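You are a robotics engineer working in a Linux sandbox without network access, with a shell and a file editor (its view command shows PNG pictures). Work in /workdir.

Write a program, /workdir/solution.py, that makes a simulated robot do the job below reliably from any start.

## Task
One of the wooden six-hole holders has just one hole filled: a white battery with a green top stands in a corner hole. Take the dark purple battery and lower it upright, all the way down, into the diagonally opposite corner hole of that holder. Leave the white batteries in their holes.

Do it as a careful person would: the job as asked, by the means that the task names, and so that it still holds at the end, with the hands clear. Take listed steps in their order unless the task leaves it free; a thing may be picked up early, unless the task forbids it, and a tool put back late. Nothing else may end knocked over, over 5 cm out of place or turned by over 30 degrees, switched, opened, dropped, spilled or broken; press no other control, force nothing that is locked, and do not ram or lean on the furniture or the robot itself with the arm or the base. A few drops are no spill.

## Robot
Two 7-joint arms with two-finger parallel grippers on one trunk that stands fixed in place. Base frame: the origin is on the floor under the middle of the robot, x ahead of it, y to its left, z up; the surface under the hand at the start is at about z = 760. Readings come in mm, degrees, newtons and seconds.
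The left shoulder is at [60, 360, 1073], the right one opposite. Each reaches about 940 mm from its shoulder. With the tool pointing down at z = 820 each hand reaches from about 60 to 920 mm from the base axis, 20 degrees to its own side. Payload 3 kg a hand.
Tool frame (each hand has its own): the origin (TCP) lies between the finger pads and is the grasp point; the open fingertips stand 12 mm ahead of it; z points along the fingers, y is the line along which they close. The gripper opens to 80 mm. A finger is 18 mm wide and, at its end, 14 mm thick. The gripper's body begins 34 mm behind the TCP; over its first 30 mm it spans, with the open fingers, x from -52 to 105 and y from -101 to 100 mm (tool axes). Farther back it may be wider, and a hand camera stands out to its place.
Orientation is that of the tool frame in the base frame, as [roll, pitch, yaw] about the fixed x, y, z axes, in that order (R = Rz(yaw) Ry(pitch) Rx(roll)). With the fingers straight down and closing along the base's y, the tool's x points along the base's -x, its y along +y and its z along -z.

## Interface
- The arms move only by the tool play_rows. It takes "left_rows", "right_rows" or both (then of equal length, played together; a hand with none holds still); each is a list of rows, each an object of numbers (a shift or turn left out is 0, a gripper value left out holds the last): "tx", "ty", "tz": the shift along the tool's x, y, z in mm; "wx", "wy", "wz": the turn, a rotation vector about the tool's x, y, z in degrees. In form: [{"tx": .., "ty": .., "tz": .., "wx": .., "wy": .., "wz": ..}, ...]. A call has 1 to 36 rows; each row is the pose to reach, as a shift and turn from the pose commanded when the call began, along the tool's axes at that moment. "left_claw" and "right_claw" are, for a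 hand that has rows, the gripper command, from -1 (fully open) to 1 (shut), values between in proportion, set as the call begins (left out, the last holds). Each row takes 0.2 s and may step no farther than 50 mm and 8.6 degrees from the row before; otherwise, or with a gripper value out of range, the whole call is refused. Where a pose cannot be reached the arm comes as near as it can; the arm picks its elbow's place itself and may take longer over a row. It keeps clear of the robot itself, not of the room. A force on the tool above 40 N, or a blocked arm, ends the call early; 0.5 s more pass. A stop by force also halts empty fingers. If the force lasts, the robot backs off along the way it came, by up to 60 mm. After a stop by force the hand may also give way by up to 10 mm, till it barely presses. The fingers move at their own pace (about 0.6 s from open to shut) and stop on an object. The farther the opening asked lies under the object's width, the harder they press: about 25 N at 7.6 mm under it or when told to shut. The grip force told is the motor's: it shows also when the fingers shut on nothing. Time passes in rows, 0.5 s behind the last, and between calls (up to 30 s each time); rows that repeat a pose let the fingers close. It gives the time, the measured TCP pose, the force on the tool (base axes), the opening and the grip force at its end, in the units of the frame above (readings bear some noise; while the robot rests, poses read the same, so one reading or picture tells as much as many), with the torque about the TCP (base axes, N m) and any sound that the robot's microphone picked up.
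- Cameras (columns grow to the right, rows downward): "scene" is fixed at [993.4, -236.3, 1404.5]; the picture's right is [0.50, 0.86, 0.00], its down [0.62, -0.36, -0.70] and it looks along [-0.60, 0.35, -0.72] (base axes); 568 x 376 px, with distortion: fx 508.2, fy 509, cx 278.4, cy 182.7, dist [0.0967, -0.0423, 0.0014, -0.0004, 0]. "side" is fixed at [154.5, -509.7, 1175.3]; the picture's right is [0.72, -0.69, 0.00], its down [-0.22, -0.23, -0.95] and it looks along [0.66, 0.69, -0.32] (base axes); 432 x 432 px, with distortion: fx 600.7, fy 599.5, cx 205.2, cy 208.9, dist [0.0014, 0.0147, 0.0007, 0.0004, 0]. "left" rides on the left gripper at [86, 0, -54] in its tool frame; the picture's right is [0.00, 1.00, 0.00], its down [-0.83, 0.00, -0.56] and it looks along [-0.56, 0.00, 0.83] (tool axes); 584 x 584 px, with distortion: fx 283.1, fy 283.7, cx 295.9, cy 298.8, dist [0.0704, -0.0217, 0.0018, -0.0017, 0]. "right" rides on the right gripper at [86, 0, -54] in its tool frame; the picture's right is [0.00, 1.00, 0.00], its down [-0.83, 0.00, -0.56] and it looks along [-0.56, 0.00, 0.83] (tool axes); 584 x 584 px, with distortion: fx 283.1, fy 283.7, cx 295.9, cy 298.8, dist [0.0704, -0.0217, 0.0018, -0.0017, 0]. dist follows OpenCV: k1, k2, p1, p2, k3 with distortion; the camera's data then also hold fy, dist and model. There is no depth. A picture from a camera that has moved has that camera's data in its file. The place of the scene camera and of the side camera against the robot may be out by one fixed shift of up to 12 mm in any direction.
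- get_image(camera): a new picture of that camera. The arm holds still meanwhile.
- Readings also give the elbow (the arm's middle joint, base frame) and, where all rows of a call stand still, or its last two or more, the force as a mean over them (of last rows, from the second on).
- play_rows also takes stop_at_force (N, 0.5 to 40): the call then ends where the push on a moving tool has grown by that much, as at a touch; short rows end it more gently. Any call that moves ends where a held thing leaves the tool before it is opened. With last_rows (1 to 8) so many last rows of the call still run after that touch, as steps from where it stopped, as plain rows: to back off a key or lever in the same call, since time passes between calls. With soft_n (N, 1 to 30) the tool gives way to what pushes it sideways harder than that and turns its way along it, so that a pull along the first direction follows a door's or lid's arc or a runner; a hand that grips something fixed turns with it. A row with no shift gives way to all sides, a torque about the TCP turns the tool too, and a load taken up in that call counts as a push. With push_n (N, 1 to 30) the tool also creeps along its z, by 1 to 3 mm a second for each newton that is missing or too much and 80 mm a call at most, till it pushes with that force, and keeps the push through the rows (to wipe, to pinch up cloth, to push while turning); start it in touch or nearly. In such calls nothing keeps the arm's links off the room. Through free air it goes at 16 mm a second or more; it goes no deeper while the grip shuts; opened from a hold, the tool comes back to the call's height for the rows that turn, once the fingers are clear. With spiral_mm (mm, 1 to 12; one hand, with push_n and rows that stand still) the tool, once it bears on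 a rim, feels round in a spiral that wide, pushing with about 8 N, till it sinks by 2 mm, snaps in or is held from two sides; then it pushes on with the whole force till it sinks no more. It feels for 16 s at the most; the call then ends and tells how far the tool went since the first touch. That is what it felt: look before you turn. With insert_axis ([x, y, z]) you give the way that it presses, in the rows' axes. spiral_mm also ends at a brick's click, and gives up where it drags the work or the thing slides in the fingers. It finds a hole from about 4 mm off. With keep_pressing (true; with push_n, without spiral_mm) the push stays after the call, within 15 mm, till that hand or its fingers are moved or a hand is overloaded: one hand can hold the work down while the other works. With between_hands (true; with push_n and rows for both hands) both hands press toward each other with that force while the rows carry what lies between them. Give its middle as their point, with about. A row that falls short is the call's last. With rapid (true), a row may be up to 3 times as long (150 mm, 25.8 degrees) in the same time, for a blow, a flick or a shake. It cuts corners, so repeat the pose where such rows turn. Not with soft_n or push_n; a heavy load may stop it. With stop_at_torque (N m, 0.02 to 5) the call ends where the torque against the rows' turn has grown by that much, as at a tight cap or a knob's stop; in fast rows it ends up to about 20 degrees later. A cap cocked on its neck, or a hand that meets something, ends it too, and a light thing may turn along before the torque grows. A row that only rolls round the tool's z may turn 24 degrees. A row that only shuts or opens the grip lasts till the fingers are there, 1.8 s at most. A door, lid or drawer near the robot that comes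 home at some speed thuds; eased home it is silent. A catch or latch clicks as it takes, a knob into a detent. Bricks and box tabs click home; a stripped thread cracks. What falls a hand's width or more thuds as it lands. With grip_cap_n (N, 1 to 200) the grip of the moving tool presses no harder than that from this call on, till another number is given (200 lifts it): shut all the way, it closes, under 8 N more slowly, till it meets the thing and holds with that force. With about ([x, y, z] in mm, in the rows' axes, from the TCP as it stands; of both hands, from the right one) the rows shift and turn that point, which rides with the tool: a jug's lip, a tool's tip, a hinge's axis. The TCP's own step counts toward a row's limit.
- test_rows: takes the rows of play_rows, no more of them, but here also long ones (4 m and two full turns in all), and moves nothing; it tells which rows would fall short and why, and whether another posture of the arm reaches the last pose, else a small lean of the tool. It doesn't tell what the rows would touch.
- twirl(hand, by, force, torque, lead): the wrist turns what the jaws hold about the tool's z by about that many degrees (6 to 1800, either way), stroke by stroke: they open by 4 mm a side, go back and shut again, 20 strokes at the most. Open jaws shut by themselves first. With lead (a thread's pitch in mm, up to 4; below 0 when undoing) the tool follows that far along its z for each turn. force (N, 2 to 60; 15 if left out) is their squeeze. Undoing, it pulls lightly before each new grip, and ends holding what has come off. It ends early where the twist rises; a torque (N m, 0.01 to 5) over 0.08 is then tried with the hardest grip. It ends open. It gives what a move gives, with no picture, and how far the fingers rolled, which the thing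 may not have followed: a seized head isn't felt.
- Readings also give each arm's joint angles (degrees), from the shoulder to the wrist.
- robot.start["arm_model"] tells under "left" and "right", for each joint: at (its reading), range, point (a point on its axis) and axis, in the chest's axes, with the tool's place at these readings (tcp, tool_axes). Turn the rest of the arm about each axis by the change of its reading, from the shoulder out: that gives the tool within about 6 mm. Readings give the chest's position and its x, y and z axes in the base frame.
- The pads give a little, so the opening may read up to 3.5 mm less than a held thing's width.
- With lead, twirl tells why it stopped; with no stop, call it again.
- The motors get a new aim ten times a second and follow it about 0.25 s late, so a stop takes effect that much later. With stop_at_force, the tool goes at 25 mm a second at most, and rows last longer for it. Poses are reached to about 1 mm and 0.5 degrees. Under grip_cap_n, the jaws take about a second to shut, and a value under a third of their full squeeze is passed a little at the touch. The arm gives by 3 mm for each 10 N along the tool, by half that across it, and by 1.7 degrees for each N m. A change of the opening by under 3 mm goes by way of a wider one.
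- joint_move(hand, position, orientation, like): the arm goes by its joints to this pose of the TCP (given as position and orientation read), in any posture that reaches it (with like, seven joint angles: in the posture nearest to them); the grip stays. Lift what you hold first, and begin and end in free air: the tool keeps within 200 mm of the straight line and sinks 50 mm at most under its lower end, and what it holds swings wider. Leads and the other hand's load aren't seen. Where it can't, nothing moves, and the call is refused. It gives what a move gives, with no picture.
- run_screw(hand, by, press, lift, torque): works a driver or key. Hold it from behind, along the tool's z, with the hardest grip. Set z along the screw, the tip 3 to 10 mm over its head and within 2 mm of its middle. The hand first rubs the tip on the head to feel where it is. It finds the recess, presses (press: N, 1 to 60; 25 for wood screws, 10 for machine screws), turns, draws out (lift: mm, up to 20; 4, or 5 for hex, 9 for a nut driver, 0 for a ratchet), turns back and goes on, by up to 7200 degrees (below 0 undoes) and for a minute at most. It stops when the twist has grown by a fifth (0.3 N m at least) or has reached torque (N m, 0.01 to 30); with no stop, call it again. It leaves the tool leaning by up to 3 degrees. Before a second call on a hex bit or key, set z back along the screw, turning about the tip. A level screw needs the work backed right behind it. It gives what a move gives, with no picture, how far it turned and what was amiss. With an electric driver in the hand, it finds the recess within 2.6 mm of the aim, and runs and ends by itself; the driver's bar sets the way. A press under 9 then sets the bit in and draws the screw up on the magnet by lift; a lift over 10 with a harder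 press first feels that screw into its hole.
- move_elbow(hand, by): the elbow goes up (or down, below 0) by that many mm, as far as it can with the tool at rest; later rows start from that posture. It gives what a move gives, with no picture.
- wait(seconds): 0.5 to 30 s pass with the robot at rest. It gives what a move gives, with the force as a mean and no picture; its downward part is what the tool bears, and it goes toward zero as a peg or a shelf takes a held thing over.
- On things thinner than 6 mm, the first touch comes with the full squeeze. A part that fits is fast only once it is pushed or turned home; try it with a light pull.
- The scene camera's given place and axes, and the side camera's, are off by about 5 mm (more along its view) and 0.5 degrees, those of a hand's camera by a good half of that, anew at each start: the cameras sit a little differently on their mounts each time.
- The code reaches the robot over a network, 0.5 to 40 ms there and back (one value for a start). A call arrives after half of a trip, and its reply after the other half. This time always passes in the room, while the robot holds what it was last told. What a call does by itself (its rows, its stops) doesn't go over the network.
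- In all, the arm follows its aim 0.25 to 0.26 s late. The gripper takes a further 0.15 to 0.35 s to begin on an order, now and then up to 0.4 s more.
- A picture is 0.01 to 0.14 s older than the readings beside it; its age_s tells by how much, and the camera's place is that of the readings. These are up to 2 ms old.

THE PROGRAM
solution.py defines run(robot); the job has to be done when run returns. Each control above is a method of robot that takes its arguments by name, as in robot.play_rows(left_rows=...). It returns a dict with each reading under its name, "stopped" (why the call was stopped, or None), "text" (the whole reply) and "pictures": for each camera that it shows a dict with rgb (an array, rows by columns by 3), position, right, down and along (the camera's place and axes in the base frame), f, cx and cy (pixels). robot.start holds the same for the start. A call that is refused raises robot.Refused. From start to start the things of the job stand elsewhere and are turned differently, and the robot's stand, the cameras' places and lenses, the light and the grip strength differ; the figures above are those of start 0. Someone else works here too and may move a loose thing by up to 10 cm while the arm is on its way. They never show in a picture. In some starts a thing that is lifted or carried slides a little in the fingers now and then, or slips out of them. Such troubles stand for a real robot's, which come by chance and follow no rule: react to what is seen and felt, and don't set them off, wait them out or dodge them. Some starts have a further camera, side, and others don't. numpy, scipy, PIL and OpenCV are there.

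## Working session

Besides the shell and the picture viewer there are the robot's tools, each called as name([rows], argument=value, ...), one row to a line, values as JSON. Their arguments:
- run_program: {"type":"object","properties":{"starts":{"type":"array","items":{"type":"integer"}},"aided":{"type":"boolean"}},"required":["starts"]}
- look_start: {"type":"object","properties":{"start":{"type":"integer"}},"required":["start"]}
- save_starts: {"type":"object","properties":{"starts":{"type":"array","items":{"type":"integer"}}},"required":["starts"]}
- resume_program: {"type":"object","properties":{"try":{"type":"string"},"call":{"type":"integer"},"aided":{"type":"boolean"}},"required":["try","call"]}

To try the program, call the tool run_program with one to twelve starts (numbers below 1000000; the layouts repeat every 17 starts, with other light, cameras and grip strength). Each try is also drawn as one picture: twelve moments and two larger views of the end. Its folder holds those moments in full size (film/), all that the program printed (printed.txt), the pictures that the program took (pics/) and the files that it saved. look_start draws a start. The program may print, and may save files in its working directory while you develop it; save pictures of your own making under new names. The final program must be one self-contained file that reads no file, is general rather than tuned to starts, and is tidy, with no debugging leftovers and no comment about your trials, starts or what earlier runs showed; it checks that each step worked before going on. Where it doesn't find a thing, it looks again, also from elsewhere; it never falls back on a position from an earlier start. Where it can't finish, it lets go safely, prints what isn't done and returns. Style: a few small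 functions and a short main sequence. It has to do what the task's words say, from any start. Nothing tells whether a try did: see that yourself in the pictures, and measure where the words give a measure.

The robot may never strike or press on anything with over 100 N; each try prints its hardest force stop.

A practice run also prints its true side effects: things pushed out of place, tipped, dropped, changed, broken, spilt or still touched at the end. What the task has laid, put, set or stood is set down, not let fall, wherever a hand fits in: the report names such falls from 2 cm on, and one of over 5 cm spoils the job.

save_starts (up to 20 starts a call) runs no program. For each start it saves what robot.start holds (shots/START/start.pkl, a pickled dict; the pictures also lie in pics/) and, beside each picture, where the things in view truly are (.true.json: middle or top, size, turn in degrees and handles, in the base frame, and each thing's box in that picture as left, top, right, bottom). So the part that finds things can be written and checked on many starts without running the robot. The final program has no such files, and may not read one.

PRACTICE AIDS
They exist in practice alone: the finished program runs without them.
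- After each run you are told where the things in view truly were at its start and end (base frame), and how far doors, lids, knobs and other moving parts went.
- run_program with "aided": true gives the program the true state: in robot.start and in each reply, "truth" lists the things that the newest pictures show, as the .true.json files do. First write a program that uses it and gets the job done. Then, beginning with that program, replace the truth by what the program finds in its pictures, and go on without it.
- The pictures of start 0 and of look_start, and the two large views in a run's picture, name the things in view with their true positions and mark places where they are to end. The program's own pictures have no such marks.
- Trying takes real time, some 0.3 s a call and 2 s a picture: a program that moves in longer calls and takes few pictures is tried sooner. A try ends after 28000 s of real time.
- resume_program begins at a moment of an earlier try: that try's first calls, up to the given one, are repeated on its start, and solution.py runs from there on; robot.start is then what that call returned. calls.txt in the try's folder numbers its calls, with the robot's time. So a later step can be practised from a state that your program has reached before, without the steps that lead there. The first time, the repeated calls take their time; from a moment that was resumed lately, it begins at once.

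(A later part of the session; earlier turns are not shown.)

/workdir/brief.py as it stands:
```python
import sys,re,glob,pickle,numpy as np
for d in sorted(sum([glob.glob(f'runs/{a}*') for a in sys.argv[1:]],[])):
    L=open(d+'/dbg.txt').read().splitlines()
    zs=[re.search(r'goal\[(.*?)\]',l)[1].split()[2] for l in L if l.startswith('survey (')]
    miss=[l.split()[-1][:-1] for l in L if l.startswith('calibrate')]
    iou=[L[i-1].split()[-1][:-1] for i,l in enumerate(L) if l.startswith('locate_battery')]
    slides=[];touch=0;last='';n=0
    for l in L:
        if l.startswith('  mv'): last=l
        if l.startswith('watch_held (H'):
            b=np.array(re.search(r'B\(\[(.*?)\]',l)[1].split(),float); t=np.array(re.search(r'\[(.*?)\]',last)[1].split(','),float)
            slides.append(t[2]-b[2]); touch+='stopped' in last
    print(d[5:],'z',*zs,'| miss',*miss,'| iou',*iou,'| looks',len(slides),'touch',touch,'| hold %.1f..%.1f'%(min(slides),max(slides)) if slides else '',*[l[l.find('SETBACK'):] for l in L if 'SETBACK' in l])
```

run_program(starts=[3001,3102,3203,3304,3405,3506,3607,3708,3809,3910,4011,4112])

```text
start 3001: the program ran to its end; ended at 75 s after 51 calls; force stops 0; side effects: none; picture: runs/014_start3001/film.png
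truly, at the start (base frame, mm): alkaline battery middle [728.0, 166.0, 816.0], turned -90.0 degrees; wooden battery holder front right hole top [712.0, 154.0, 763.0], turned -90.0 degrees; tester first spring contact middle [501.0, 335.0, 787.0], slid to -0.0 (shut 0.0, open 4.0); tester button middle [511.0, 295.0, 781.0], slid to -0.0 (shut 0.0, open 2.0); battery tester middle [515.0, 315.0, 777.0], turned -90.0 degrees; zinc carbon battery middle [495.0, 408.0, 770.0], turned 90.0 degrees; charger start button middle [594.0, 405.0, 787.0], slid to -0.0 (shut 0.0, open 2.0); small wooden box middle [495.0, 430.0, 776.0], turned -90.0 degrees; zinc carbon battery middle [495.0, 430.0, 770.0], turned -90.0 degrees; charger fourth spring contact middle [628.0, 405.0, 793.0], slid to -0.0 (shut 0.0, open 4.0); zinc carbon battery middle [495.0, 452.0, 770.0], turned -90.0 degrees; torch head middle [490.0, -300.0, 821.0], turned -90.0 degrees; charger third spring contact middle [628.0, 435.0, 793.0], slid to -0.0 (shut 0.0, open 4.0); recycling tub lid middle [510.0, 560.0, 841.0], turned -90.0 degrees; fourth label left end middle [527.0, -156.0, 760.0], turned to -0.0 degrees (shut -150.0, open 150.0); paper label middle [527.0, -178.0, 760.0], turned -90.0 degrees
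truly, at the end (base frame, mm): alkaline battery middle [711.0, 154.0, 788.0], turned -90.0 degrees; wooden battery holder front right hole top [711.0, 154.0, 763.0], turned -90.0 degrees; torch head middle [490.0, -300.0, 821.0], turned -90.0 degrees; rechargeable battery middle [490.0, -380.0, 788.0], turned 10.0 degrees; tester first spring contact middle [501.0, 335.0, 787.0], slid to -0.0 (shut 0.0, open 4.0); rechargeable battery middle [490.0, -410.0, 788.0], turned 80.0 degrees; torch button middle [478.0, -300.0, 786.0], slid to -0.0 (shut 0.0, open 2.0); rechargeable battery middle [490.0, -440.0, 788.0], turned 150.0 degrees; pocket torch middle [490.0, -300.0, 785.0], turned -90.0 degrees; tester button middle [511.0, 295.0, 781.0], slid to -0.0 (shut 0.0, open 2.0); rechargeables rack middle [505.0, -410.0, 775.0], turned -90.0 degrees; battery tester middle [515.0, 315.0, 777.0], turned -90.0 degrees; small wooden box middle [495.0, 430.0, 776.0], turned -90.0 degrees; zinc carbon battery middle [495.0, 430.0, 770.0], turned -90.0 degrees; recycling tub lid middle [510.0, 560.0, 841.0], turned -90.0 degrees; charger start button middle [594.0, 405.0, 787.0], slid to -0.0 (shut 0.0, open 2.0)
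truly, parts that move: tester first spring contact slides from 0 (shut) to 4 (open) mm: -0 at the start, -0 to -0 on the way, -0 at the end; tester button slides from 0 (shut) to 2 (open) mm: -0 at the start, -0 to -0 on the way, -0 at the end; charger start button slides from 0 (shut) to 2 (open) mm: -0 at the start, -0 to -0 on the way, -0 at the end; charger fourth spring contact slides from 0 (shut) to 4 (open) mm: -0 at the start, -0 to -0 on the way, -0 at the end; charger third spring contact slides from 0 (shut) to 4 (open) mm: -0 at the start, -0 to -0 on the way, -0 at the end; fourth label left end turns from -150 (shut) to 150 (open) degrees: -0 at the start, -0 to -0 on the way, -0 at the end; torch button slides from 0 (shut) to 2 (open) mm: -0 at the start, -0 to -0 on the way, -0 at the end; first label left end turns from -150 (shut) to 150 (open) degrees: -0 at the start, -0 to -0 on the way, -0 at the end
Done: the purple battery is seated in the corner opposite the green-topped one.

start 3102: the program ran to its end; ended at 105 s after 68 calls; force stops 0; side effects: none; picture: runs/014_start3102/film.png
truly, at the start (base frame, mm): alkaline battery middle [688.0, 37.0, 816.0], turned -90.0 degrees; wooden battery holder front right hole top [672.0, 25.0, 763.0], turned -90.0 degrees; tester button middle [511.0, 345.0, 781.0], slid to -0.0 (shut 0.0, open 2.0); tester first spring contact middle [501.0, 385.0, 787.0], slid to -0.0 (shut 0.0, open 4.0); battery tester middle [515.0, 365.0, 777.0], turned -90.0 degrees; torch head middle [490.0, -250.0, 821.0], turned -90.0 degrees; first label left end middle [567.0, 248.0, 760.0], turned to -0.0 degrees (shut -150.0, open 150.0); paper label middle [567.0, 226.0, 760.0],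 turned -90.0 degrees; first label right end middle [567.0, 203.0, 760.0], turned to -0.0 degrees (shut -150.0, open 150.0); square wooden frame middle [724.0, -123.0, 761.0], turned -90.0 degrees; fourth label right end middle [527.0, -151.0, 760.0], turned to -0.0 degrees (shut -150.0, open 150.0); pocket torch middle [490.0, -250.0, 785.0], turned -90.0 degrees; zinc carbon battery middle [495.0, 458.0, 770.0], turned 90.0 degrees; motor rig first spring contact middle [654.0, -342.0, 775.0], slid to -0.0 (shut 0.0, open 4.0); paper label middle [527.0, -128.0, 760.0], turned -90.0 degrees; charger start button middle [594.0, 455.0, 787.0], slid to -0.0 (shut 0.0, open 2.0)
truly, at the end (base frame, mm): alkaline battery middle [672.0, 25.0, 788.0], turned -90.0 degrees; wooden battery holder front right hole top [671.0, 26.0, 763.0], turned -90.0 degrees; torch head middle [490.0, -250.0, 821.0], turned -90.0 degrees; rechargeable battery middle [490.0, -360.0, 788.0], turned 80.0 degrees; tester first spring contact middle [501.0, 385.0, 787.0], slid to -0.0 (shut 0.0, open 4.0); rechargeable battery middle [490.0, -330.0, 788.0], turned 10.0 degrees; rechargeable battery middle [490.0, -390.0, 788.0], turned 150.0 degrees; tester button middle [511.0, 345.0, 781.0], slid to -0.0 (shut 0.0, open 2.0); rechargeables rack middle [505.0, -360.0, 775.0], turned -90.0 degrees; battery tester middle [515.0, 365.0, 777.0], turned -90.0 degrees; torch button middle [478.0, -250.0, 786.0], slid to -0.0 (shut 0.0, open 2.0); pocket torch middle [490.0, -250.0, 785.0], turned -90.0 degrees; zinc carbon battery middle [495.0, 458.0, 770.0], turned 90.0 degrees; charger start button middle [594.0, 455.0, 787.0], slid to -0.0 (shut 0.0, open 2.0); small wooden box middle [495.0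, 480.0, 776.0], turned -90.0 degrees; zinc carbon battery middle [495.0, 480.0, 770.0], turned -90.0 degrees
truly, parts that move: tester button slides from 0 (shut) to 2 (open) mm: -0 at the start, -0 to -0 on the way, -0 at the end; tester first spring contact slides from 0 (shut) to 4 (open) mm: -0 at the start, -0 to -0 on the way, -0 at the end; first label left end turns from -150 (shut) to 150 (open) degrees: -0 at the start, -0 to -0 on the way, -0 at the end; first label right end turns from -150 (shut) to 150 (open) degrees: -0 at the start, -0 to -0 on the way, -0 at the end; fourth label right end turns from -150 (shut) to 150 (open) degrees: -0 at the start, -0 to -0 on the way, -0 at the end; motor rig first spring contact slides from 0 (shut) to 4 (open) mm: -0 at the start, -0 to -0 on the way, -0 at the end; charger start button slides from 0 (shut) to 2 (open) mm: -0 at the start, -0 to -0 on the way, -0 at the end; second label left end turns from -150 (shut) to 150 (open) degrees: -0 at the start, -0 to -0 on the way, -0 at the end
Setback: the battery has slid down to the fingertips.
Done: the purple battery is seated in the corner opposite the green-topped one.

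start 3203: the program ran to its end; ended at 62 s after 37 calls; force stops 0; side effects: none; picture: runs/014_start3203/film.png
truly, at the start (base frame, mm): alkaline battery middle [834.0, -63.0, 816.0], turned -90.0 degrees; wooden battery holder front right hole top [818.0, -75.0, 763.0], turned -90.0 degrees; tester button middle [561.0, 245.0, 781.0], slid to -0.0 (shut 0.0, open 2.0); first label left end middle [617.0, 148.0, 760.0], turned to -0.0 degrees (shut -150.0, open 150.0); paper label middle [617.0, 126.0, 760.0], turned -90.0 degrees; torch head middle [540.0, -350.0, 821.0], turned -90.0 degrees; tester first spring contact middle [551.0, 285.0, 787.0], slid to -0.0 (shut 0.0, open 4.0); first label right end middle [617.0, 103.0, 760.0], turned to -0.0 degrees (shut -150.0, open 150.0); battery tester middle [565.0, 265.0, 777.0], turned -90.0 degrees; charger fourth spring contact middle [678.0, 355.0, 793.0], slid to -0.0 (shut 0.0, open 4.0); charger start button middle [644.0, 355.0, 787.0], slid to -0.0 (shut 0.0, open 2.0); charger third spring contact middle [678.0, 385.0, 793.0], slid to -0.0 (shut 0.0, open 4.0); fourth label right end middle [577.0, -251.0, 760.0], turned to -0.0 degrees (shut -150.0, open 150.0); paper label middle [577.0, -228.0, 760.0], turned -90.0 degrees; torch button middle [528.0, -350.0, 786.0], slid to -0.0 (shut 0.0, open 2.0); fourth label left end middle [577.0, -206.0, 760.0], turned to -0.0 degrees (shut -150.0, open 150.0)
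truly, at the end (base frame, mm): alkaline battery middle [817.0, -75.0, 788.0], turned -90.0 degrees; wooden battery holder front right hole top [818.0, -75.0, 763.0], turned -90.0 degrees; torch head middle [540.0, -350.0, 821.0], turned -90.0 degrees; recycling tub lid middle [560.0, 510.0, 841.0], turned -90.0 degrees; torch button middle [528.0, -350.0, 786.0], slid to -0.0 (shut 0.0, open 2.0); pocket torch middle [540.0, -350.0, 785.0], turned -90.0 degrees; rechargeable battery middle [540.0, -430.0, 788.0], turned 10.0 degrees; tester first spring contact middle [551.0, 285.0, 787.0], slid to -0.0 (shut 0.0, open 4.0); small wooden box middle [545.0, 380.0, 776.0], turned -90.0 degrees; zinc carbon battery middle [545.0, 358.0, 770.0], turned 90.0 degrees; zinc carbon battery middle [545.0, 380.0, 770.0], turned -90.0 degrees; rechargeable battery middle [540.0, -460.0, 788.0], turned 80.0 degrees; zinc carbon battery middle [545.0, 402.0, 770.0], turned -90.0 degrees; rechargeable battery middle [540.0, -490.0, 788.0], turned 150.0 degrees; tester button middle [561.0, 245.0, 781.0], slid to -0.0 (shut 0.0, open 2.0); rechargeables rack middle [555.0, -460.0, 775.0], turned -90.0 degrees
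truly, parts that move: tester button slides from 0 (shut) to 2 (open) mm: -0 at the start, -0 to -0 on the way, -0 at the end; first label left end turns from -150 (shut) to 150 (open) degrees: -0 at the start, -0 to -0 on the way, -0 at the end; tester first spring contact slides from 0 (shut) to 4 (open) mm: -0 at the start, -0 to -0 on the way, -0 at the end; first label right end turns from -150 (shut) to 150 (open) degrees: -0 at the start, -0 to -0 on the way, -0 at the end; charger fourth spring contact slides from 0 (shut) to 4 (open) mm: -0 at the start, -0 to -0 on the way, -0 at the end; charger start button slides from 0 (shut) to 2 (open) mm: -0 at the start, -0 to -0 on the way, -0 at the end; charger third spring contact slides from 0 (shut) to 4 (open) mm: -0 at the start, -0 to -0 on the way, -0 at the end; fourth label right end turns from -150 (shut) to 150 (open) degrees: -0 at the start, -0 to -0 on the way, -0 at the end
Done: the purple battery is seated in the corner opposite the green-topped one.

start 3304: the program ran to its end; ended at 69 s after 45 calls; force stops 0; side effects: none; picture: runs/014_start3304/film.png
truly, at the start (base frame, mm): alkaline battery middle [821.0, -63.0, 816.0], turned -90.0 degrees; wooden battery holder front right hole top [805.0, -75.0, 763.0], turned -90.0 degrees; torch head middle [490.0, -350.0, 821.0], turned -90.0 degrees; torch button middle [478.0, -350.0, 786.0], slid to -0.0 (shut 0.0, open 2.0); pocket torch middle [490.0, -350.0, 785.0], turned -90.0 degrees; fourth label right end middle [527.0, -251.0, 760.0], turned to -0.0 degrees (shut -150.0, open 150.0); paper label middle [527.0, -228.0, 760.0], turned -90.0 degrees; fourth label left end middle [527.0, -206.0, 760.0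], turned to -0.0 degrees (shut -150.0, open 150.0); charger fourth spring contact middle [628.0, 355.0, 793.0], slid to -0.0 (shut 0.0, open 4.0); charger start button middle [594.0, 355.0, 787.0], slid to -0.0 (shut 0.0, open 2.0); charger third spring contact middle [628.0, 385.0, 793.0], slid to -0.0 (shut 0.0, open 4.0); tester first spring contact middle [501.0, 285.0, 787.0], slid to -0.0 (shut 0.0, open 4.0); tester button middle [511.0, 245.0, 781.0], slid to -0.0 (shut 0.0, open 2.0); third label right end middle [524.0, -133.0, 760.0], turned to -0.0 degrees (shut -150.0, open 150.0); battery tester middle [515.0, 265.0, 777.0], turned -90.0 degrees; charger second spring contact middle [628.0, 415.0, 793.0], slid to -0.0 (shut 0.0, open 4.0)
truly, at the end (base frame, mm): alkaline battery middle [805.0, -76.0, 788.0], turned -90.0 degrees; wooden battery holder front right hole top [805.0, -76.0, 763.0], turned -90.0 degrees; torch head middle [490.0, -350.0, 821.0], turned -90.0 degrees; recycling tub lid middle [510.0, 510.0, 841.0], turned -90.0 degrees; torch button middle [478.0, -350.0, 786.0], slid to -0.0 (shut 0.0, open 2.0); pocket torch middle [490.0, -350.0, 785.0], turned -90.0 degrees; rechargeable battery middle [490.0, -430.0, 788.0], turned 10.0 degrees; tester first spring contact middle [501.0, 285.0, 787.0], slid to -0.0 (shut 0.0, open 4.0); rechargeable battery middle [490.0, -460.0, 788.0], turned 80.0 degrees; small wooden box middle [495.0, 380.0, 776.0], turned -90.0 degrees; zinc carbon battery middle [495.0, 358.0, 770.0], turned 90.0 degrees; zinc carbon battery middle [495.0, 380.0, 770.0], turned -90.0 degrees; zinc carbon battery middle [495.0, 402.0, 770.0], turned -90.0 degrees; charger start button middle [594.0, 355.0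, 787.0], slid to -0.0 (shut 0.0, open 2.0); rechargeable battery middle [490.0, -490.0, 788.0], turned 150.0 degrees; tester button middle [511.0, 245.0, 781.0], slid to -0.0 (shut 0.0, open 2.0)
truly, parts that move: torch button slides from 0 (shut) to 2 (open) mm: -0 at the start, -0 to -0 on the way, -0 at the end; fourth label right end turns from -150 (shut) to 150 (open) degrees: -0 at the start, -0 to -0 on the way, -0 at the end; fourth label left end turns from -150 (shut) to 150 (open) degrees: -0 at the start, -0 to -0 on the way, -0 at the end; charger fourth spring contact slides from 0 (shut) to 4 (open) mm: -0 at the start, -0 to -0 on the way, -0 at the end; charger start button slides from 0 (shut) to 2 (open) mm: -0 at the start, -0 to -0 on the way, -0 at the end; charger third spring contact slides from 0 (shut) to 4 (open) mm: -0 at the start, -0 to -0 on the way, -0 at the end; tester first spring contact slides from 0 (shut) to 4 (open) mm: -0 at the start, -0 to -0 on the way, -0 at the end; tester button slides from 0 (shut) to 2 (open) mm: -0 at the start, -0 to -0 on the way, -0 at the end
Done: the purple battery is seated in the corner opposite the green-topped one.

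start 3405: the program ran to its end; ended at 64 s after 41 calls; force stops 0; side effects: none; picture: runs/014_start3405/film.png
truly, at the start (base frame, mm): alkaline battery middle [728.0, 206.0, 816.0], turned -90.0 degrees; wooden battery holder front right hole top [712.0, 194.0, 763.0], turned -90.0 degrees; tester first spring contact middle [501.0, 385.0, 787.0], slid to -0.0 (shut 0.0, open 4.0); tester button middle [511.0, 345.0, 781.0], slid to -0.0 (shut 0.0, open 2.0); battery tester middle [515.0, 365.0, 777.0], turned -90.0 degrees; square wooden frame middle [724.0, -123.0, 761.0], turned -90.0 degrees; zinc carbon battery middle [495.0, 458.0, 770.0], turned 90.0 degrees; small wooden box middle [495.0, 480.0, 776.0], turned -90.0 degrees; charger start button middle [594.0, 455.0, 787.0], slid to -0.0 (shut 0.0, open 2.0); zinc carbon battery middle [495.0, 480.0, 770.0], turned -90.0 degrees; zinc carbon battery middle [495.0, 502.0, 770.0], turned -90.0 degrees; charger fourth spring contact middle [628.0, 455.0, 793.0], slid to -0.0 (shut 0.0, open 4.0); torch head middle [490.0, -250.0, 821.0], turned -90.0 degrees; first label left end middle [567.0, 248.0, 760.0], turned to -0.0 degrees (shut -150.0, open 150.0); fourth label left end middle [527.0, -106.0, 760.0], turned to -0.0 degrees (shut -150.0, open 150.0); paper label middle [527.0, -128.0, 760.0], turned -90.0 degrees
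truly, at the end (base frame, mm): alkaline battery middle [712.0, 194.0, 788.0], turned -90.0 degrees; wooden battery holder front right hole top [712.0, 194.0, 763.0], turned -90.0 degrees; torch head middle [490.0, -250.0, 821.0], turned -90.0 degrees; rechargeable battery middle [490.0, -360.0, 788.0], turned 80.0 degrees; rechargeable battery middle [490.0, -330.0, 788.0], turned 10.0 degrees; rechargeable battery middle [490.0, -390.0, 788.0], turned 150.0 degrees; tester first spring contact middle [501.0, 385.0, 787.0], slid to -0.0 (shut 0.0, open 4.0); tester button middle [511.0, 345.0, 781.0], slid to -0.0 (shut 0.0, open 2.0); rechargeables rack middle [505.0, -360.0, 775.0], turned -90.0 degrees; battery tester middle [515.0, 365.0, 777.0], turned -90.0 degrees; torch button middle [478.0, -250.0, 786.0], slid to -0.0 (shut 0.0, open 2.0); pocket torch middle [490.0, -250.0, 785.0], turned -90.0 degrees; charger start button middle [594.0, 455.0, 787.0], slid to -0.0 (shut 0.0, open 2.0); small wooden box middle [495.0, 480.0, 776.0], turned -90.0 degrees; zinc carbon battery middle [495.0, 480.0, 770.0], turned -90.0 degrees; charger fourth spring contact middle [628.0, 455.0, 793.0], slid to -0.0 (shut 0.0, open 4.0)
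truly, parts that move: tester first spring contact slides from 0 (shut) to 4 (open) mm: -0 at the start, -0 to -0 on the way, -0 at the end; tester button slides from 0 (shut) to 2 (open) mm: -0 at the start, -0 to -0 on the way, -0 at the end; charger start button slides from 0 (shut) to 2 (open) mm: -0 at the start, -0 to -0 on the way, -0 at the end; charger fourth spring contact slides from 0 (shut) to 4 (open) mm: -0 at the start, -0 to -0 on the way, -0 at the end; first label left end turns from -150 (shut) to 150 (open) degrees: -0 at the start, -0 to -0 on the way, -0 at the end; fourth label left end turns from -150 (shut) to 150 (open) degrees: -0 at the start, -0 to -0 on the way, -0 at the end; motor rig first spring contact slides from 0 (shut) to 4 (open) mm: -0 at the start, -0 to -0 on the way, -0 at the end; first label right end turns from -150 (shut) to 150 (open) degrees: -0 at the start, -0 to -0 on the way, -0 at the end
Done: the purple battery is seated in the corner opposite the green-topped one.

start 3506: the program ran to its end; ended at 59 s after 35 calls; force stops 0; side effects: none; picture: runs/014_start3506/film.png
truly, at the start (base frame, mm): alkaline battery middle [689.0, 37.0, 816.0], turned -90.0 degrees; wooden battery holder front right hole top [673.0, 25.0, 763.0], turned -90.0 degrees; first label right end middle [567.0, 203.0, 760.0], turned to -0.0 degrees (shut -150.0, open 150.0); paper label middle [567.0, 226.0, 760.0], turned -90.0 degrees; first label left end middle [567.0, 248.0, 760.0], turned to -0.0 degrees (shut -150.0, open 150.0); second label left end middle [524.0, 132.0, 760.0], turned to -0.0 degrees (shut -150.0, open 150.0); paper label middle [524.0, 110.0, 760.0], turned -90.0 degrees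; tester button middle [511.0, 345.0, 781.0], slid to -0.0 (shut 0.0, open 2.0); second label right end middle [524.0, 87.0, 760.0], turned to -0.0 degrees (shut -150.0, open 150.0); battery tester middle [515.0, 365.0, 777.0], turned -90.0 degrees; tester first spring contact middle [501.0, 385.0, 787.0], slid to -0.0 (shut 0.0, open 4.0); long wooden template middle [546.0, 50.0, 761.0], turned -90.0 degrees; torch head middle [490.0, -250.0, 821.0], turned -90.0 degrees; rechargeable battery middle [703.0, 85.0, 788.0], turned -90.0 degrees; third label left end middle [524.0, 12.0, 760.0], turned to -0.0 degrees (shut -150.0, open 150.0); wooden battery holder middle [688.0, 55.0, 775.0], turned -90.0 degrees
truly, at the end (base frame, mm): alkaline battery middle [672.0, 26.0, 788.0], turned -90.0 degrees; wooden battery holder front right hole top [672.0, 25.0, 763.0], turned -91.0 degrees; torch head middle [490.0, -250.0, 821.0], turned -90.0 degrees; rechargeable battery middle [490.0, -360.0, 788.0], turned 80.0 degrees; rechargeable battery middle [490.0, -330.0, 788.0], turned 10.0 degrees; rechargeable battery middle [490.0, -390.0, 788.0], turned 150.0 degrees; tester button middle [511.0, 345.0, 781.0], slid to -0.0 (shut 0.0, open 2.0); rechargeables rack middle [505.0, -360.0, 775.0], turned -90.0 degrees; battery tester middle [515.0, 365.0, 777.0], turned -90.0 degrees; torch button middle [478.0, -250.0, 786.0], slid to -0.0 (shut 0.0, open 2.0); pocket torch middle [490.0, -250.0, 785.0], turned -90.0 degrees; zinc carbon battery middle [495.0, 458.0, 770.0], turned 90.0 degrees; charger start button middle [594.0, 455.0, 787.0], slid to -0.0 (shut 0.0, open 2.0); small wooden box middle [495.0, 480.0, 776.0], turned -90.0 degrees; zinc carbon battery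 middle [495.0, 480.0, 770.0], turned -90.0 degrees; zinc carbon battery middle [495.0, 502.0, 770.0], turned -90.0 degrees
truly, parts that move: first label right end turns from -150 (shut) to 150 (open) degrees: -0 at the start, -0 to -0 on the way, -0 at the end; first label left end turns from -150 (shut) to 150 (open) degrees: -0 at the start, -0 to -0 on the way, -0 at the end; second label left end turns from -150 (shut) to 150 (open) degrees: -0 at the start, -0 to -0 on the way, -0 at the end; tester button slides from 0 (shut) to 2 (open) mm: -0 at the start, -0 to -0 on the way, -0 at the end; second label right end turns from -150 (shut) to 150 (open) degrees: -0 at the start, -0 to -0 on the way, -0 at the end; tester first spring contact slides from 0 (shut) to 4 (open) mm: -0 at the start, -0 to -0 on the way, -0 at the end; third label left end turns from -150 (shut) to 150 (open) degrees: -0 at the start, -0 to -0 on the way, -0 at the end; third label right end turns from -150 (shut) to 150 (open) degrees: -0 at the start, -0 to -0 on the way, -0 at the end
Done: the purple battery is seated in the corner opposite the green-topped one.

start 3607: the program ran to its end; ended at 72 s after 49 calls; force stops 0; side effects: none; picture: runs/014_start3607/film.png
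truly, at the start (base frame, mm): alkaline battery middle [728.0, -58.0, 816.0], turned -90.0 degrees; wooden battery holder front right hole top [712.0, -70.0, 763.0], turned -90.0 degrees; torch head middle [490.0, -300.0, 821.0], turned -90.0 degrees; torch button middle [478.0, -300.0, 786.0], slid to -0.0 (shut 0.0, open 2.0); rechargeable battery middle [490.0, -380.0, 788.0], turned 10.0 degrees; pocket torch middle [490.0, -300.0, 785.0], turned -90.0 degrees; rechargeable battery middle [490.0, -410.0, 788.0], turned 80.0 degrees; rechargeables rack middle [505.0, -410.0, 775.0], turned -90.0 degrees; rechargeable battery middle [490.0, -440.0, 788.0], turned 150.0 degrees; motor rig first spring contact middle [654.0, -392.0, 775.0], slid to -0.0 (shut 0.0, open 4.0); fourth label right end middle [527.0, -201.0, 760.0], turned to -0.0 degrees (shut -150.0, open 150.0); first label left end middle [567.0, 198.0, 760.0], turned to -0.0 degrees (shut -150.0, open 150.0); paper label middle [567.0, 176.0, 760.0], turned -90.0 degrees; first label right end middle [567.0, 154.0, 760.0], turned to -0.0 degrees (shut -150.0, open 150.0); paper label middle [527.0, -178.0, 760.0], turned -90.0 degrees; motor switch middle [655.0, -483.0, 795.0], turned to -0.0 degrees (shut 0.0, open 34.0)
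truly, at the end (base frame, mm): alkaline battery middle [712.0, -70.0, 788.0], turned -90.0 degrees; wooden battery holder front right hole top [712.0, -71.0, 763.0], turned -90.0 degrees; torch head middle [490.0, -300.0, 821.0], turned -90.0 degrees; rechargeable battery middle [490.0, -380.0, 788.0], turned 10.0 degrees; rechargeable battery middle [490.0, -410.0, 788.0], turned 80.0 degrees; torch button middle [478.0, -300.0, 786.0], slid to -0.0 (shut 0.0, open 2.0); rechargeable battery middle [490.0, -440.0, 788.0], turned 150.0 degrees; tester button middle [511.0, 295.0, 781.0], slid to -0.0 (shut 0.0, open 2.0); pocket torch middle [490.0, -300.0, 785.0], turned -90.0 degrees; zinc carbon battery middle [495.0, 408.0, 770.0], turned 90.0 degrees; battery tester middle [515.0, 315.0, 777.0], turned -90.0 degrees; rechargeables rack middle [505.0, -410.0, 775.0], turned -90.0 degrees; small wooden box middle [495.0, 430.0, 776.0], turned -90.0 degrees; recycling tub lid middle [510.0, 560.0, 841.0], turned -90.0 degrees; zinc carbon battery middle [495.0, 430.0, 770.0], turned -90.0 degrees; charger start button middle [594.0, 405.0, 787.0], slid to -0.0 (shut 0.0, open 2.0)
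truly, parts that move: torch button slides from 0 (shut) to 2 (open) mm: -0 at the start, -0 to -0 on the way, -0 at the end; motor rig first spring contact slides from 0 (shut) to 4 (open) mm: -0 at the start, -0 to -0 on the way, -0 at the end; fourth label right end turns from -150 (shut) to 150 (open) degrees: -0 at the start, -0 to -0 on the way, -0 at the end; first label left end turns from -150 (shut) to 150 (open) degrees: -0 at the start, -0 to -0 on the way, -0 at the end; first label right end turns from -150 (shut) to 150 (open) degrees: -0 at the start, -0 to -0 on the way, -0 at the end; motor switch turns from 0 (shut) to 34 (open) degrees: -0 at the start, -0 to -0 on the way, -0 at the end; tester button slides from 0 (shut) to 2 (open) mm: -0 at the start, -0 to -0 on the way, -0 at the end; third label left end turns from -150 (shut) to 150 (open) degrees: -0 at the start, -0 to -0 on the way, -0 at the end
Done: the purple battery is seated in the corner opposite the green-topped one.

start 3708: the program ran to its end; ended at 62 s after 35 calls; force stops 0; side effects: none; picture: runs/014_start3708/film.png
truly, at the start (base frame, mm): alkaline battery middle [713.0, 94.0, 816.0], turned -91.0 degrees; wooden battery holder front right hole top [712.0, 80.0, 763.0], turned -90.0 degrees; tester first spring contact middle [501.0, 335.0, 787.0], slid to -0.0 (shut 0.0, open 4.0); charger start button middle [594.0, 405.0, 787.0], slid to -0.0 (shut 0.0, open 2.0); charger fourth spring contact middle [628.0, 405.0, 793.0], slid to -0.0 (shut 0.0, open 4.0); tester button middle [511.0, 295.0, 781.0], slid to -0.0 (shut 0.0, open 2.0); charger third spring contact middle [628.0, 435.0, 793.0], slid to -0.0 (shut 0.0, open 4.0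); battery tester middle [515.0, 315.0, 777.0], turned -90.0 degrees; zinc carbon battery middle [495.0, 408.0, 770.0], turned 90.0 degrees; charger second spring contact middle [628.0, 465.0, 793.0], slid to -0.0 (shut 0.0, open 4.0); small wooden box middle [495.0, 430.0, 776.0], turned -90.0 degrees; zinc carbon battery middle [495.0, 430.0, 770.0], turned -90.0 degrees; square wooden frame middle [724.0, -173.0, 761.0], turned -90.0 degrees; battery charger middle [630.0, 450.0, 780.0], turned -90.0 degrees; zinc carbon battery middle [495.0, 452.0, 770.0], turned -90.0 degrees; charger first spring contact middle [628.0, 495.0, 793.0], slid to -0.0 (shut 0.0, open 4.0)
truly, at the end (base frame, mm): alkaline battery middle [711.0, 80.0, 788.0], turned -91.0 degrees; wooden battery holder front right hole top [711.0, 80.0, 763.0], turned -90.0 degrees; torch head middle [490.0, -300.0, 821.0], turned -90.0 degrees; rechargeable battery middle [490.0, -380.0, 788.0], turned 10.0 degrees; tester first spring contact middle [501.0, 335.0, 787.0], slid to -0.0 (shut 0.0, open 4.0); rechargeable battery middle [490.0, -410.0, 788.0], turned 80.0 degrees; torch button middle [478.0, -300.0, 786.0], slid to -0.0 (shut 0.0, open 2.0); rechargeable battery middle [490.0, -440.0, 788.0], turned 150.0 degrees; pocket torch middle [490.0, -300.0, 785.0], turned -90.0 degrees; tester button middle [511.0, 295.0, 781.0], slid to -0.0 (shut 0.0, open 2.0); rechargeables rack middle [505.0, -410.0, 775.0], turned -90.0 degrees; battery tester middle [515.0, 315.0, 777.0], turned -90.0 degrees; zinc carbon battery middle [495.0, 408.0, 770.0], turned 90.0 degrees; small wooden box middle [495.0, 430.0, 776.0], turned -90.0 degrees; zinc carbon battery middle [495.0, 430.0, 770.0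], turned -90.0 degrees; recycling tub lid middle [510.0, 560.0, 841.0], turned -90.0 degrees
truly, parts that move: tester first spring contact slides from 0 (shut) to 4 (open) mm: -0 at the start, -0 to -0 on the way, -0 at the end; charger start button slides from 0 (shut) to 2 (open) mm: -0 at the start, -0 to -0 on the way, -0 at the end; charger fourth spring contact slides from 0 (shut) to 4 (open) mm: -0 at the start, -0 to -0 on the way, -0 at the end; tester button slides from 0 (shut) to 2 (open) mm: -0 at the start, -0 to -0 on the way, -0 at the end; charger third spring contact slides from 0 (shut) to 4 (open) mm: -0 at the start, -0 to -0 on the way, -0 at the end; charger second spring contact slides from 0 (shut) to 4 (open) mm: -0 at the start, -0 to -0 on the way, -0 at the end; charger first spring contact slides from 0 (shut) to 4 (open) mm: -0 at the start, -0 to -0 on the way, -0 at the end; first label right end turns from -150 (shut) to 150 (open) degrees: -0 at the start, -0 to -0 on the way, -0 at the end
Done: the purple battery is seated in the corner opposite the green-topped one.

start 3809: the program ran to its end; ended at 67 s after 43 calls; force stops 0; side effects: none; picture: runs/014_start3809/film.png
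truly, at the start (base frame, mm): alkaline battery middle [840.0, -13.0, 816.0], turned -90.0 degrees; wooden battery holder front right hole top [824.0, -25.0, 763.0], turned -90.0 degrees; torch head middle [490.0, -300.0, 821.0], turned -90.0 degrees; torch button middle [478.0, -300.0, 786.0], slid to -0.0 (shut 0.0, open 2.0); pocket torch middle [490.0, -300.0, 785.0], turned -90.0 degrees; tester button middle [511.0, 295.0, 781.0], slid to -0.0 (shut 0.0, open 2.0); fourth label right end middle [527.0, -201.0, 760.0], turned to -0.0 degrees (shut -150.0, open 150.0); paper label middle [527.0, -178.0, 760.0], turned -90.0 degrees; fourth label left end middle [527.0, -156.0, 760.0], turned to -0.0 degrees (shut -150.0, open 150.0); tester first spring contact middle [501.0, 335.0, 787.0], slid to -0.0 (shut 0.0, open 4.0); first label left end middle [567.0, 198.0, 760.0], turned to -0.0 degrees (shut -150.0, open 150.0); battery tester middle [515.0, 315.0, 777.0], turned -90.0 degrees; paper label middle [567.0, 176.0, 760.0], turned -90.0 degrees; first label right end middle [567.0, 154.0, 760.0], turned to -0.0 degrees (shut -150.0, open 150.0); charger fourth spring contact middle [628.0, 405.0, 793.0], slid to -0.0 (shut 0.0, open 4.0); charger start button middle [594.0, 405.0, 787.0], slid to -0.0 (shut 0.0, open 2.0)
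truly, at the end (base frame, mm): alkaline battery middle [824.0, -24.0, 788.0], turned -90.0 degrees; wooden battery holder front right hole top [824.0, -25.0, 763.0], turned -90.0 degrees; torch head middle [490.0, -300.0, 821.0], turned -90.0 degrees; rechargeable battery middle [490.0, -380.0, 788.0], turned 10.0 degrees; tester first spring contact middle [501.0, 335.0, 787.0], slid to -0.0 (shut 0.0, open 4.0); rechargeable battery middle [490.0, -410.0, 788.0], turned 80.0 degrees; torch button middle [478.0, -300.0, 786.0], slid to -0.0 (shut 0.0, open 2.0); rechargeable battery middle [490.0, -440.0, 788.0], turned 150.0 degrees; pocket torch middle [490.0, -300.0, 785.0], turned -90.0 degrees; tester button middle [511.0, 295.0, 781.0], slid to -0.0 (shut 0.0, open 2.0); rechargeables rack middle [505.0, -410.0, 775.0], turned -90.0 degrees; battery tester middle [515.0, 315.0, 777.0], turned -90.0 degrees; zinc carbon battery middle [495.0, 408.0, 770.0], turned 90.0 degrees; small wooden box middle [495.0, 430.0, 776.0], turned -90.0 degrees; recycling tub lid middle [510.0, 560.0, 841.0], turned -90.0 degrees; zinc carbon battery middle [495.0, 430.0, 770.0], turned -90.0 degrees
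truly, parts that move: torch button slides from 0 (shut) to 2 (open) mm: -0 at the start, -0 to -0 on the way, -0 at the end; tester button slides from 0 (shut) to 2 (open) mm: -0 at the start, -0 to -0 on the way, -0 at the end; fourth label right end turns from -150 (shut) to 150 (open) degrees: -0 at the start, -0 to -0 on the way, -0 at the end; fourth label left end turns from -150 (shut) to 150 (open) degrees: -0 at the start, -0 to -0 on the way, -0 at the end; tester first spring contact slides from 0 (shut) to 4 (open) mm: -0 at the start, -0 to -0 on the way, -0 at the end; first label left end turns from -150 (shut) to 150 (open) degrees: -0 at the start, -0 to -0 on the way, -0 at the end; first label right end turns from -150 (shut) to 150 (open) degrees: -0 at the start, -0 to -0 on the way, -0 at the end; charger fourth spring contact slides from 0 (shut) to 4 (open) mm: -0 at the start, -0 to -0 on the way, -0 at the end
Done: the purple battery is seated in the corner opposite the green-topped one.

start 3910: the program ran to its end; ended at 64 s after 41 calls; force stops 0; side effects: none; picture: runs/014_start3910/film.png
truly, at the start (base frame, mm): alkaline battery middle [696.0, -13.0, 816.0], turned -90.0 degrees; wooden battery holder front right hole top [680.0, -25.0, 763.0], turned -90.0 degrees; torch head middle [490.0, -300.0, 821.0], turned -90.0 degrees; torch button middle [478.0, -300.0, 786.0], slid to -0.0 (shut 0.0, open 2.0); pocket torch middle [490.0, -300.0, 785.0], turned -90.0 degrees; rechargeable battery middle [490.0, -380.0, 788.0], turned 10.0 degrees; rechargeable battery middle [490.0, -410.0, 788.0], turned 80.0 degrees; fourth label right end middle [527.0, -201.0, 760.0], turned to -0.0 degrees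 (shut -150.0, open 150.0); rechargeables rack middle [505.0, -410.0, 775.0], turned -90.0 degrees; rechargeable battery middle [490.0, -440.0, 788.0], turned 150.0 degrees; paper label middle [527.0, -178.0, 760.0], turned -90.0 degrees; charger fourth spring contact middle [628.0, 405.0, 793.0], slid to -0.0 (shut 0.0, open 4.0); tester button middle [511.0, 295.0, 781.0], slid to -0.0 (shut 0.0, open 2.0); tester first spring contact middle [501.0, 335.0, 787.0], slid to -0.0 (shut 0.0, open 4.0); charger start button middle [594.0, 405.0, 787.0], slid to -0.0 (shut 0.0, open 2.0); fourth label left end middle [527.0, -156.0, 760.0], turned to -0.0 degrees (shut -150.0, open 150.0)
truly, at the end (base frame, mm): alkaline battery middle [680.0, -25.0, 788.0], turned -90.0 degrees; wooden battery holder front right hole top [680.0, -25.0, 763.0], turned -90.0 degrees; torch head middle [490.0, -300.0, 821.0], turned -90.0 degrees; rechargeable battery middle [490.0, -380.0, 788.0], turned 10.0 degrees; tester first spring contact middle [501.0, 335.0, 787.0], slid to -0.0 (shut 0.0, open 4.0); rechargeable battery middle [490.0, -410.0, 788.0], turned 80.0 degrees; torch button middle [478.0, -300.0, 786.0], slid to -0.0 (shut 0.0, open 2.0); rechargeable battery middle [490.0, -440.0, 788.0], turned 150.0 degrees; tester button middle [511.0, 295.0, 781.0], slid to -0.0 (shut 0.0, open 2.0); pocket torch middle [490.0, -300.0, 785.0], turned -90.0 degrees; rechargeables rack middle [505.0, -410.0, 775.0], turned -90.0 degrees; battery tester middle [515.0, 315.0, 777.0], turned -90.0 degrees; zinc carbon battery middle [495.0, 408.0, 770.0], turned 90.0 degrees; small wooden box middle [495.0, 430.0, 776.0], turned -90.0 degrees; zinc carbon battery middle [495.0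, 430.0, 770.0], turned -90.0 degrees; recycling tub lid middle [510.0, 560.0, 841.0], turned -90.0 degrees
truly, parts that move: torch button slides from 0 (shut) to 2 (open) mm: -0 at the start, -0 to -0 on the way, -0 at the end; fourth label right end turns from -150 (shut) to 150 (open) degrees: -0 at the start, -0 to -0 on the way, -0 at the end; charger fourth spring contact slides from 0 (shut) to 4 (open) mm: -0 at the start, -0 to -0 on the way, -0 at the end; tester button slides from 0 (shut) to 2 (open) mm: -0 at the start, -0 to -0 on the way, -0 at the end; tester first spring contact slides from 0 (shut) to 4 (open) mm: -0 at the start, -0 to -0 on the way, -0 at the end; charger start button slides from 0 (shut) to 2 (open) mm: -0 at the start, -0 to -0 on the way, -0 at the end; fourth label left end turns from -150 (shut) to 150 (open) degrees: -0 at the start, -0 to -0 on the way, -0 at the end; third label left end turns from -150 (shut) to 150 (open) degrees: -0 at the start, -0 to -0 on the way, -0 at the end
Done: the purple battery is seated in the corner opposite the green-topped one.

start 4011: the program ran to its end; ended at 62 s after 37 calls; force stops 0; side effects: none; picture: runs/014_start4011/film.png
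truly, at the start (base frame, mm): alkaline battery middle [723.0, 115.0, 816.0], turned -37.0 degrees; wooden battery holder front right hole top [712.0, 124.0, 763.0], turned -90.0 degrees; tester first spring contact middle [501.0, 335.0, 787.0], slid to -0.0 (shut 0.0, open 4.0); tester button middle [511.0, 295.0, 781.0], slid to -0.0 (shut 0.0, open 2.0); charger start button middle [594.0, 405.0, 787.0], slid to -0.0 (shut 0.0, open 2.0); charger fourth spring contact middle [628.0, 405.0, 793.0], slid to -0.0 (shut 0.0, open 4.0); battery tester middle [515.0, 315.0, 777.0], turned -90.0 degrees; torch head middle [490.0, -300.0, 821.0], turned -90.0 degrees; charger third spring contact middle [628.0, 435.0, 793.0], slid to -0.0 (shut 0.0, open 4.0); square wooden frame middle [724.0, -173.0, 761.0], turned -90.0 degrees; zinc carbon battery middle [495.0, 408.0, 770.0], turned 90.0 degrees; charger second spring contact middle [628.0, 465.0, 793.0], slid to -0.0 (shut 0.0, open 4.0); small wooden box middle [495.0, 430.0, 776.0], turned -90.0 degrees; zinc carbon battery middle [495.0, 430.0, 770.0], turned -90.0 degrees; recycling tub lid middle [510.0, 560.0, 841.0], turned -90.0 degrees; zinc carbon battery middle [495.0, 452.0, 770.0], turned -90.0 degrees
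truly, at the end (base frame, mm): alkaline battery middle [711.0, 124.0, 788.0], turned -37.0 degrees; wooden battery holder front right hole top [711.0, 124.0, 763.0], turned -90.0 degrees; torch head middle [490.0, -300.0, 821.0], turned -90.0 degrees; rechargeable battery middle [490.0, -380.0, 788.0], turned 10.0 degrees; rechargeable battery middle [490.0, -410.0, 788.0], turned 80.0 degrees; torch button middle [478.0, -300.0, 786.0], slid to -0.0 (shut 0.0, open 2.0); rechargeable battery middle [490.0, -440.0, 788.0], turned 150.0 degrees; pocket torch middle [490.0, -300.0, 785.0], turned -90.0 degrees; tester button middle [511.0, 295.0, 781.0], slid to -0.0 (shut 0.0, open 2.0); rechargeables rack middle [505.0, -410.0, 775.0], turned -90.0 degrees; battery tester middle [515.0, 315.0, 777.0], turned -90.0 degrees; zinc carbon battery middle [495.0, 408.0, 770.0], turned 90.0 degrees; small wooden box middle [495.0, 430.0, 776.0], turned -90.0 degrees; zinc carbon battery middle [495.0, 430.0, 770.0], turned -90.0 degrees; recycling tub lid middle [510.0, 560.0, 841.0], turned -90.0 degrees; charger start button middle [594.0, 405.0, 787.0], slid to -0.0 (shut 0.0, open 2.0)
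truly, parts that move: tester first spring contact slides from 0 (shut) to 4 (open) mm: -0 at the start, -0 to -0 on the way, -0 at the end; tester button slides from 0 (shut) to 2 (open) mm: -0 at the start, -0 to -0 on the way, -0 at the end; charger start button slides from 0 (shut) to 2 (open) mm: -0 at the start, -0 to -0 on the way, -0 at the end; charger fourth spring contact slides from 0 (shut) to 4 (open) mm: -0 at the start, -0 to -0 on the way, -0 at the end; charger third spring contact slides from 0 (shut) to 4 (open) mm: -0 at the start, -0 to -0 on the way, -0 at the end; charger second spring contact slides from 0 (shut) to 4 (open) mm: -0 at the start, -0 to -0 on the way, -0 at the end; first label right end turns from -150 (shut) to 150 (open) degrees: -0 at the start, -0 to -0 on the way, -0 at the end; first label left end turns from -150 (shut) to 150 (open) degrees: -0 at the start, -0 to -0 on the way, -0 at the end
Done: the purple battery is seated in the corner opposite the green-topped one.

start 4112: the program ran to its end; ended at 62 s after 37 calls; force stops 0; side effects: none; picture: runs/014_start4112/film.png
truly, at the start (base frame, mm): alkaline battery middle [728.0, 90.0, 816.0], turned -90.0 degrees; wooden battery holder front right hole top [712.0, 78.0, 763.0], turned -90.0 degrees; torch head middle [490.0, -300.0, 821.0], turned -90.0 degrees; tester first spring contact middle [501.0, 335.0, 787.0], slid to -0.0 (shut 0.0, open 4.0); tester button middle [511.0, 295.0, 781.0], slid to -0.0 (shut 0.0, open 2.0); battery tester middle [515.0, 315.0, 777.0], turned -90.0 degrees; torch button middle [478.0, -300.0, 786.0], slid to -0.0 (shut 0.0, open 2.0); zinc carbon battery middle [495.0, 408.0, 770.0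], turned 90.0 degrees; pocket torch middle [490.0, -300.0, 785.0], turned -90.0 degrees; first label left end middle [567.0, 198.0, 760.0], turned to -0.0 degrees (shut -150.0, open 150.0); fourth label right end middle [527.0, -201.0, 760.0], turned to -0.0 degrees (shut -150.0, open 150.0); paper label middle [527.0, -178.0, 760.0], turned -90.0 degrees; paper label middle [567.0, 176.0, 760.0], turned -90.0 degrees; fourth label left end middle [527.0, -156.0, 760.0], turned to -0.0 degrees (shut -150.0, open 150.0); small wooden box middle [495.0, 430.0, 776.0], turned -90.0 degrees; zinc carbon battery middle [495.0, 430.0, 770.0], turned -90.0 degrees
truly, at the end (base frame, mm): alkaline battery middle [712.0, 78.0, 788.0], turned -90.0 degrees; wooden battery holder front right hole top [712.0, 78.0, 763.0], turned -90.0 degrees; torch head middle [490.0, -300.0, 821.0], turned -90.0 degrees; rechargeable battery middle [490.0, -380.0, 788.0], turned 10.0 degrees; tester first spring contact middle [501.0, 335.0, 787.0], slid to -0.0 (shut 0.0, open 4.0); rechargeable battery middle [490.0, -410.0, 788.0], turned 80.0 degrees; torch button middle [478.0, -300.0, 786.0], slid to -0.0 (shut 0.0, open 2.0); rechargeable battery middle [490.0, -440.0, 788.0], turned 150.0 degrees; pocket torch middle [490.0, -300.0, 785.0], turned -90.0 degrees; tester button middle [511.0, 295.0, 781.0], slid to -0.0 (shut 0.0, open 2.0); rechargeables rack middle [505.0, -410.0, 775.0], turned -90.0 degrees; battery tester middle [515.0, 315.0, 777.0], turned -90.0 degrees; small wooden box middle [495.0, 430.0, 776.0], turned -90.0 degrees; zinc carbon battery middle [495.0, 430.0, 770.0], turned -90.0 degrees; recycling tub lid middle [510.0, 560.0, 841.0], turned -90.0 degrees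; charger start button middle [594.0, 405.0, 787.0], slid to -0.0 (shut 0.0, open 2.0)
truly, parts that move: tester first spring contact slides from 0 (shut) to 4 (open) mm: -0 at the start, -0 to -0 on the way, -0 at the end; tester button slides from 0 (shut) to 2 (open) mm: -0 at the start, -0 to -0 on the way, -0 at the end; torch button slides from 0 (shut) to 2 (open) mm: -0 at the start, -0 to -0 on the way, -0 at the end; first label left end turns from -150 (shut) to 150 (open) degrees: -0 at the start, -0 to -0 on the way, -0 at the end; fourth label right end turns from -150 (shut) to 150 (open) degrees: -0 at the start, -0 to -0 on the way, -0 at the end; fourth label left end turns from -150 (shut) to 150 (open) degrees: -0 at the start, -0 to -0 on the way, -0 at the end; first label right end turns from -150 (shut) to 150 (open) degrees: -0 at the start, -0 to -0 on the way, -0 at the end; second label left end turns from -150 (shut) to 150 (open) degrees: -0 at the start, -0 to -0 on the way, -0 at the end
Done: the purple battery is seated in the corner opposite the green-topped one.
```

```bash
cd /workdir && python brief.py 014
```

```text
014_start3001 z 789.82 790.24 | miss 0.36 0.36 | iou 0.70 0.62 | looks 10 touch 2 | hold 41.1..42.3
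014_start3102 z 789.43 790. 790.91 | miss 0.56 0.17 0.22 | iou 0.72 0.71 0.68 | looks 7 touch 0 | hold 41.9..52.6 SETBACK the battery has slid down to the fingertips
014_start3203 z 790.36 790.01 | miss 0.14 0.23 | iou 0.71 0.66 | looks 3 touch 0 | hold 42.8..43.0
014_start3304 z 788.53 790.01 | miss 0.25 0.47 | iou 0.72 0.59 | looks 7 touch 1 | hold 42.7..43.2
014_start3405 z 789.86 790.31 | miss 0.26 0.28 | iou 0.70 0.58 | looks 5 touch 1 | hold 41.3..41.9
014_start3506 z 790.33 789.92 | miss 0.22 0.27 | iou 0.63 0.60 | looks 2 touch 0 | hold 42.4..42.5
014_start3607 z 788.2 790.45 | miss 0.45 0.27 | iou 0.71 0.60 | looks 9 touch 1 | hold 41.5..42.3
014_start3708 z 789.36 789.89 | miss 0.33 0.25 | iou 0.74 0.62 | looks 2 touch 0 | hold 41.2..41.2
014_start3809 z 789.64 790.09 | miss 0.19 0.30 | iou 0.70 0.60 | looks 6 touch 0 | hold 42.7..43.6
014_start3910 z 789.01 789.06 | miss 0.17 0.21 | iou 0.72 0.62 | looks 5 touch 0 | hold 41.7..42.2
014_start4011 z 790.48 789.68 | miss 0.25 0.27 | iou 0.71 0.57 | looks 3 touch 0 | hold 42.0..42.4
014_start4112 z 790. 790.6 | miss 0.27 0.30 | iou 0.67 0.55 | looks 3 touch 0 | hold 41.5..41.8
```

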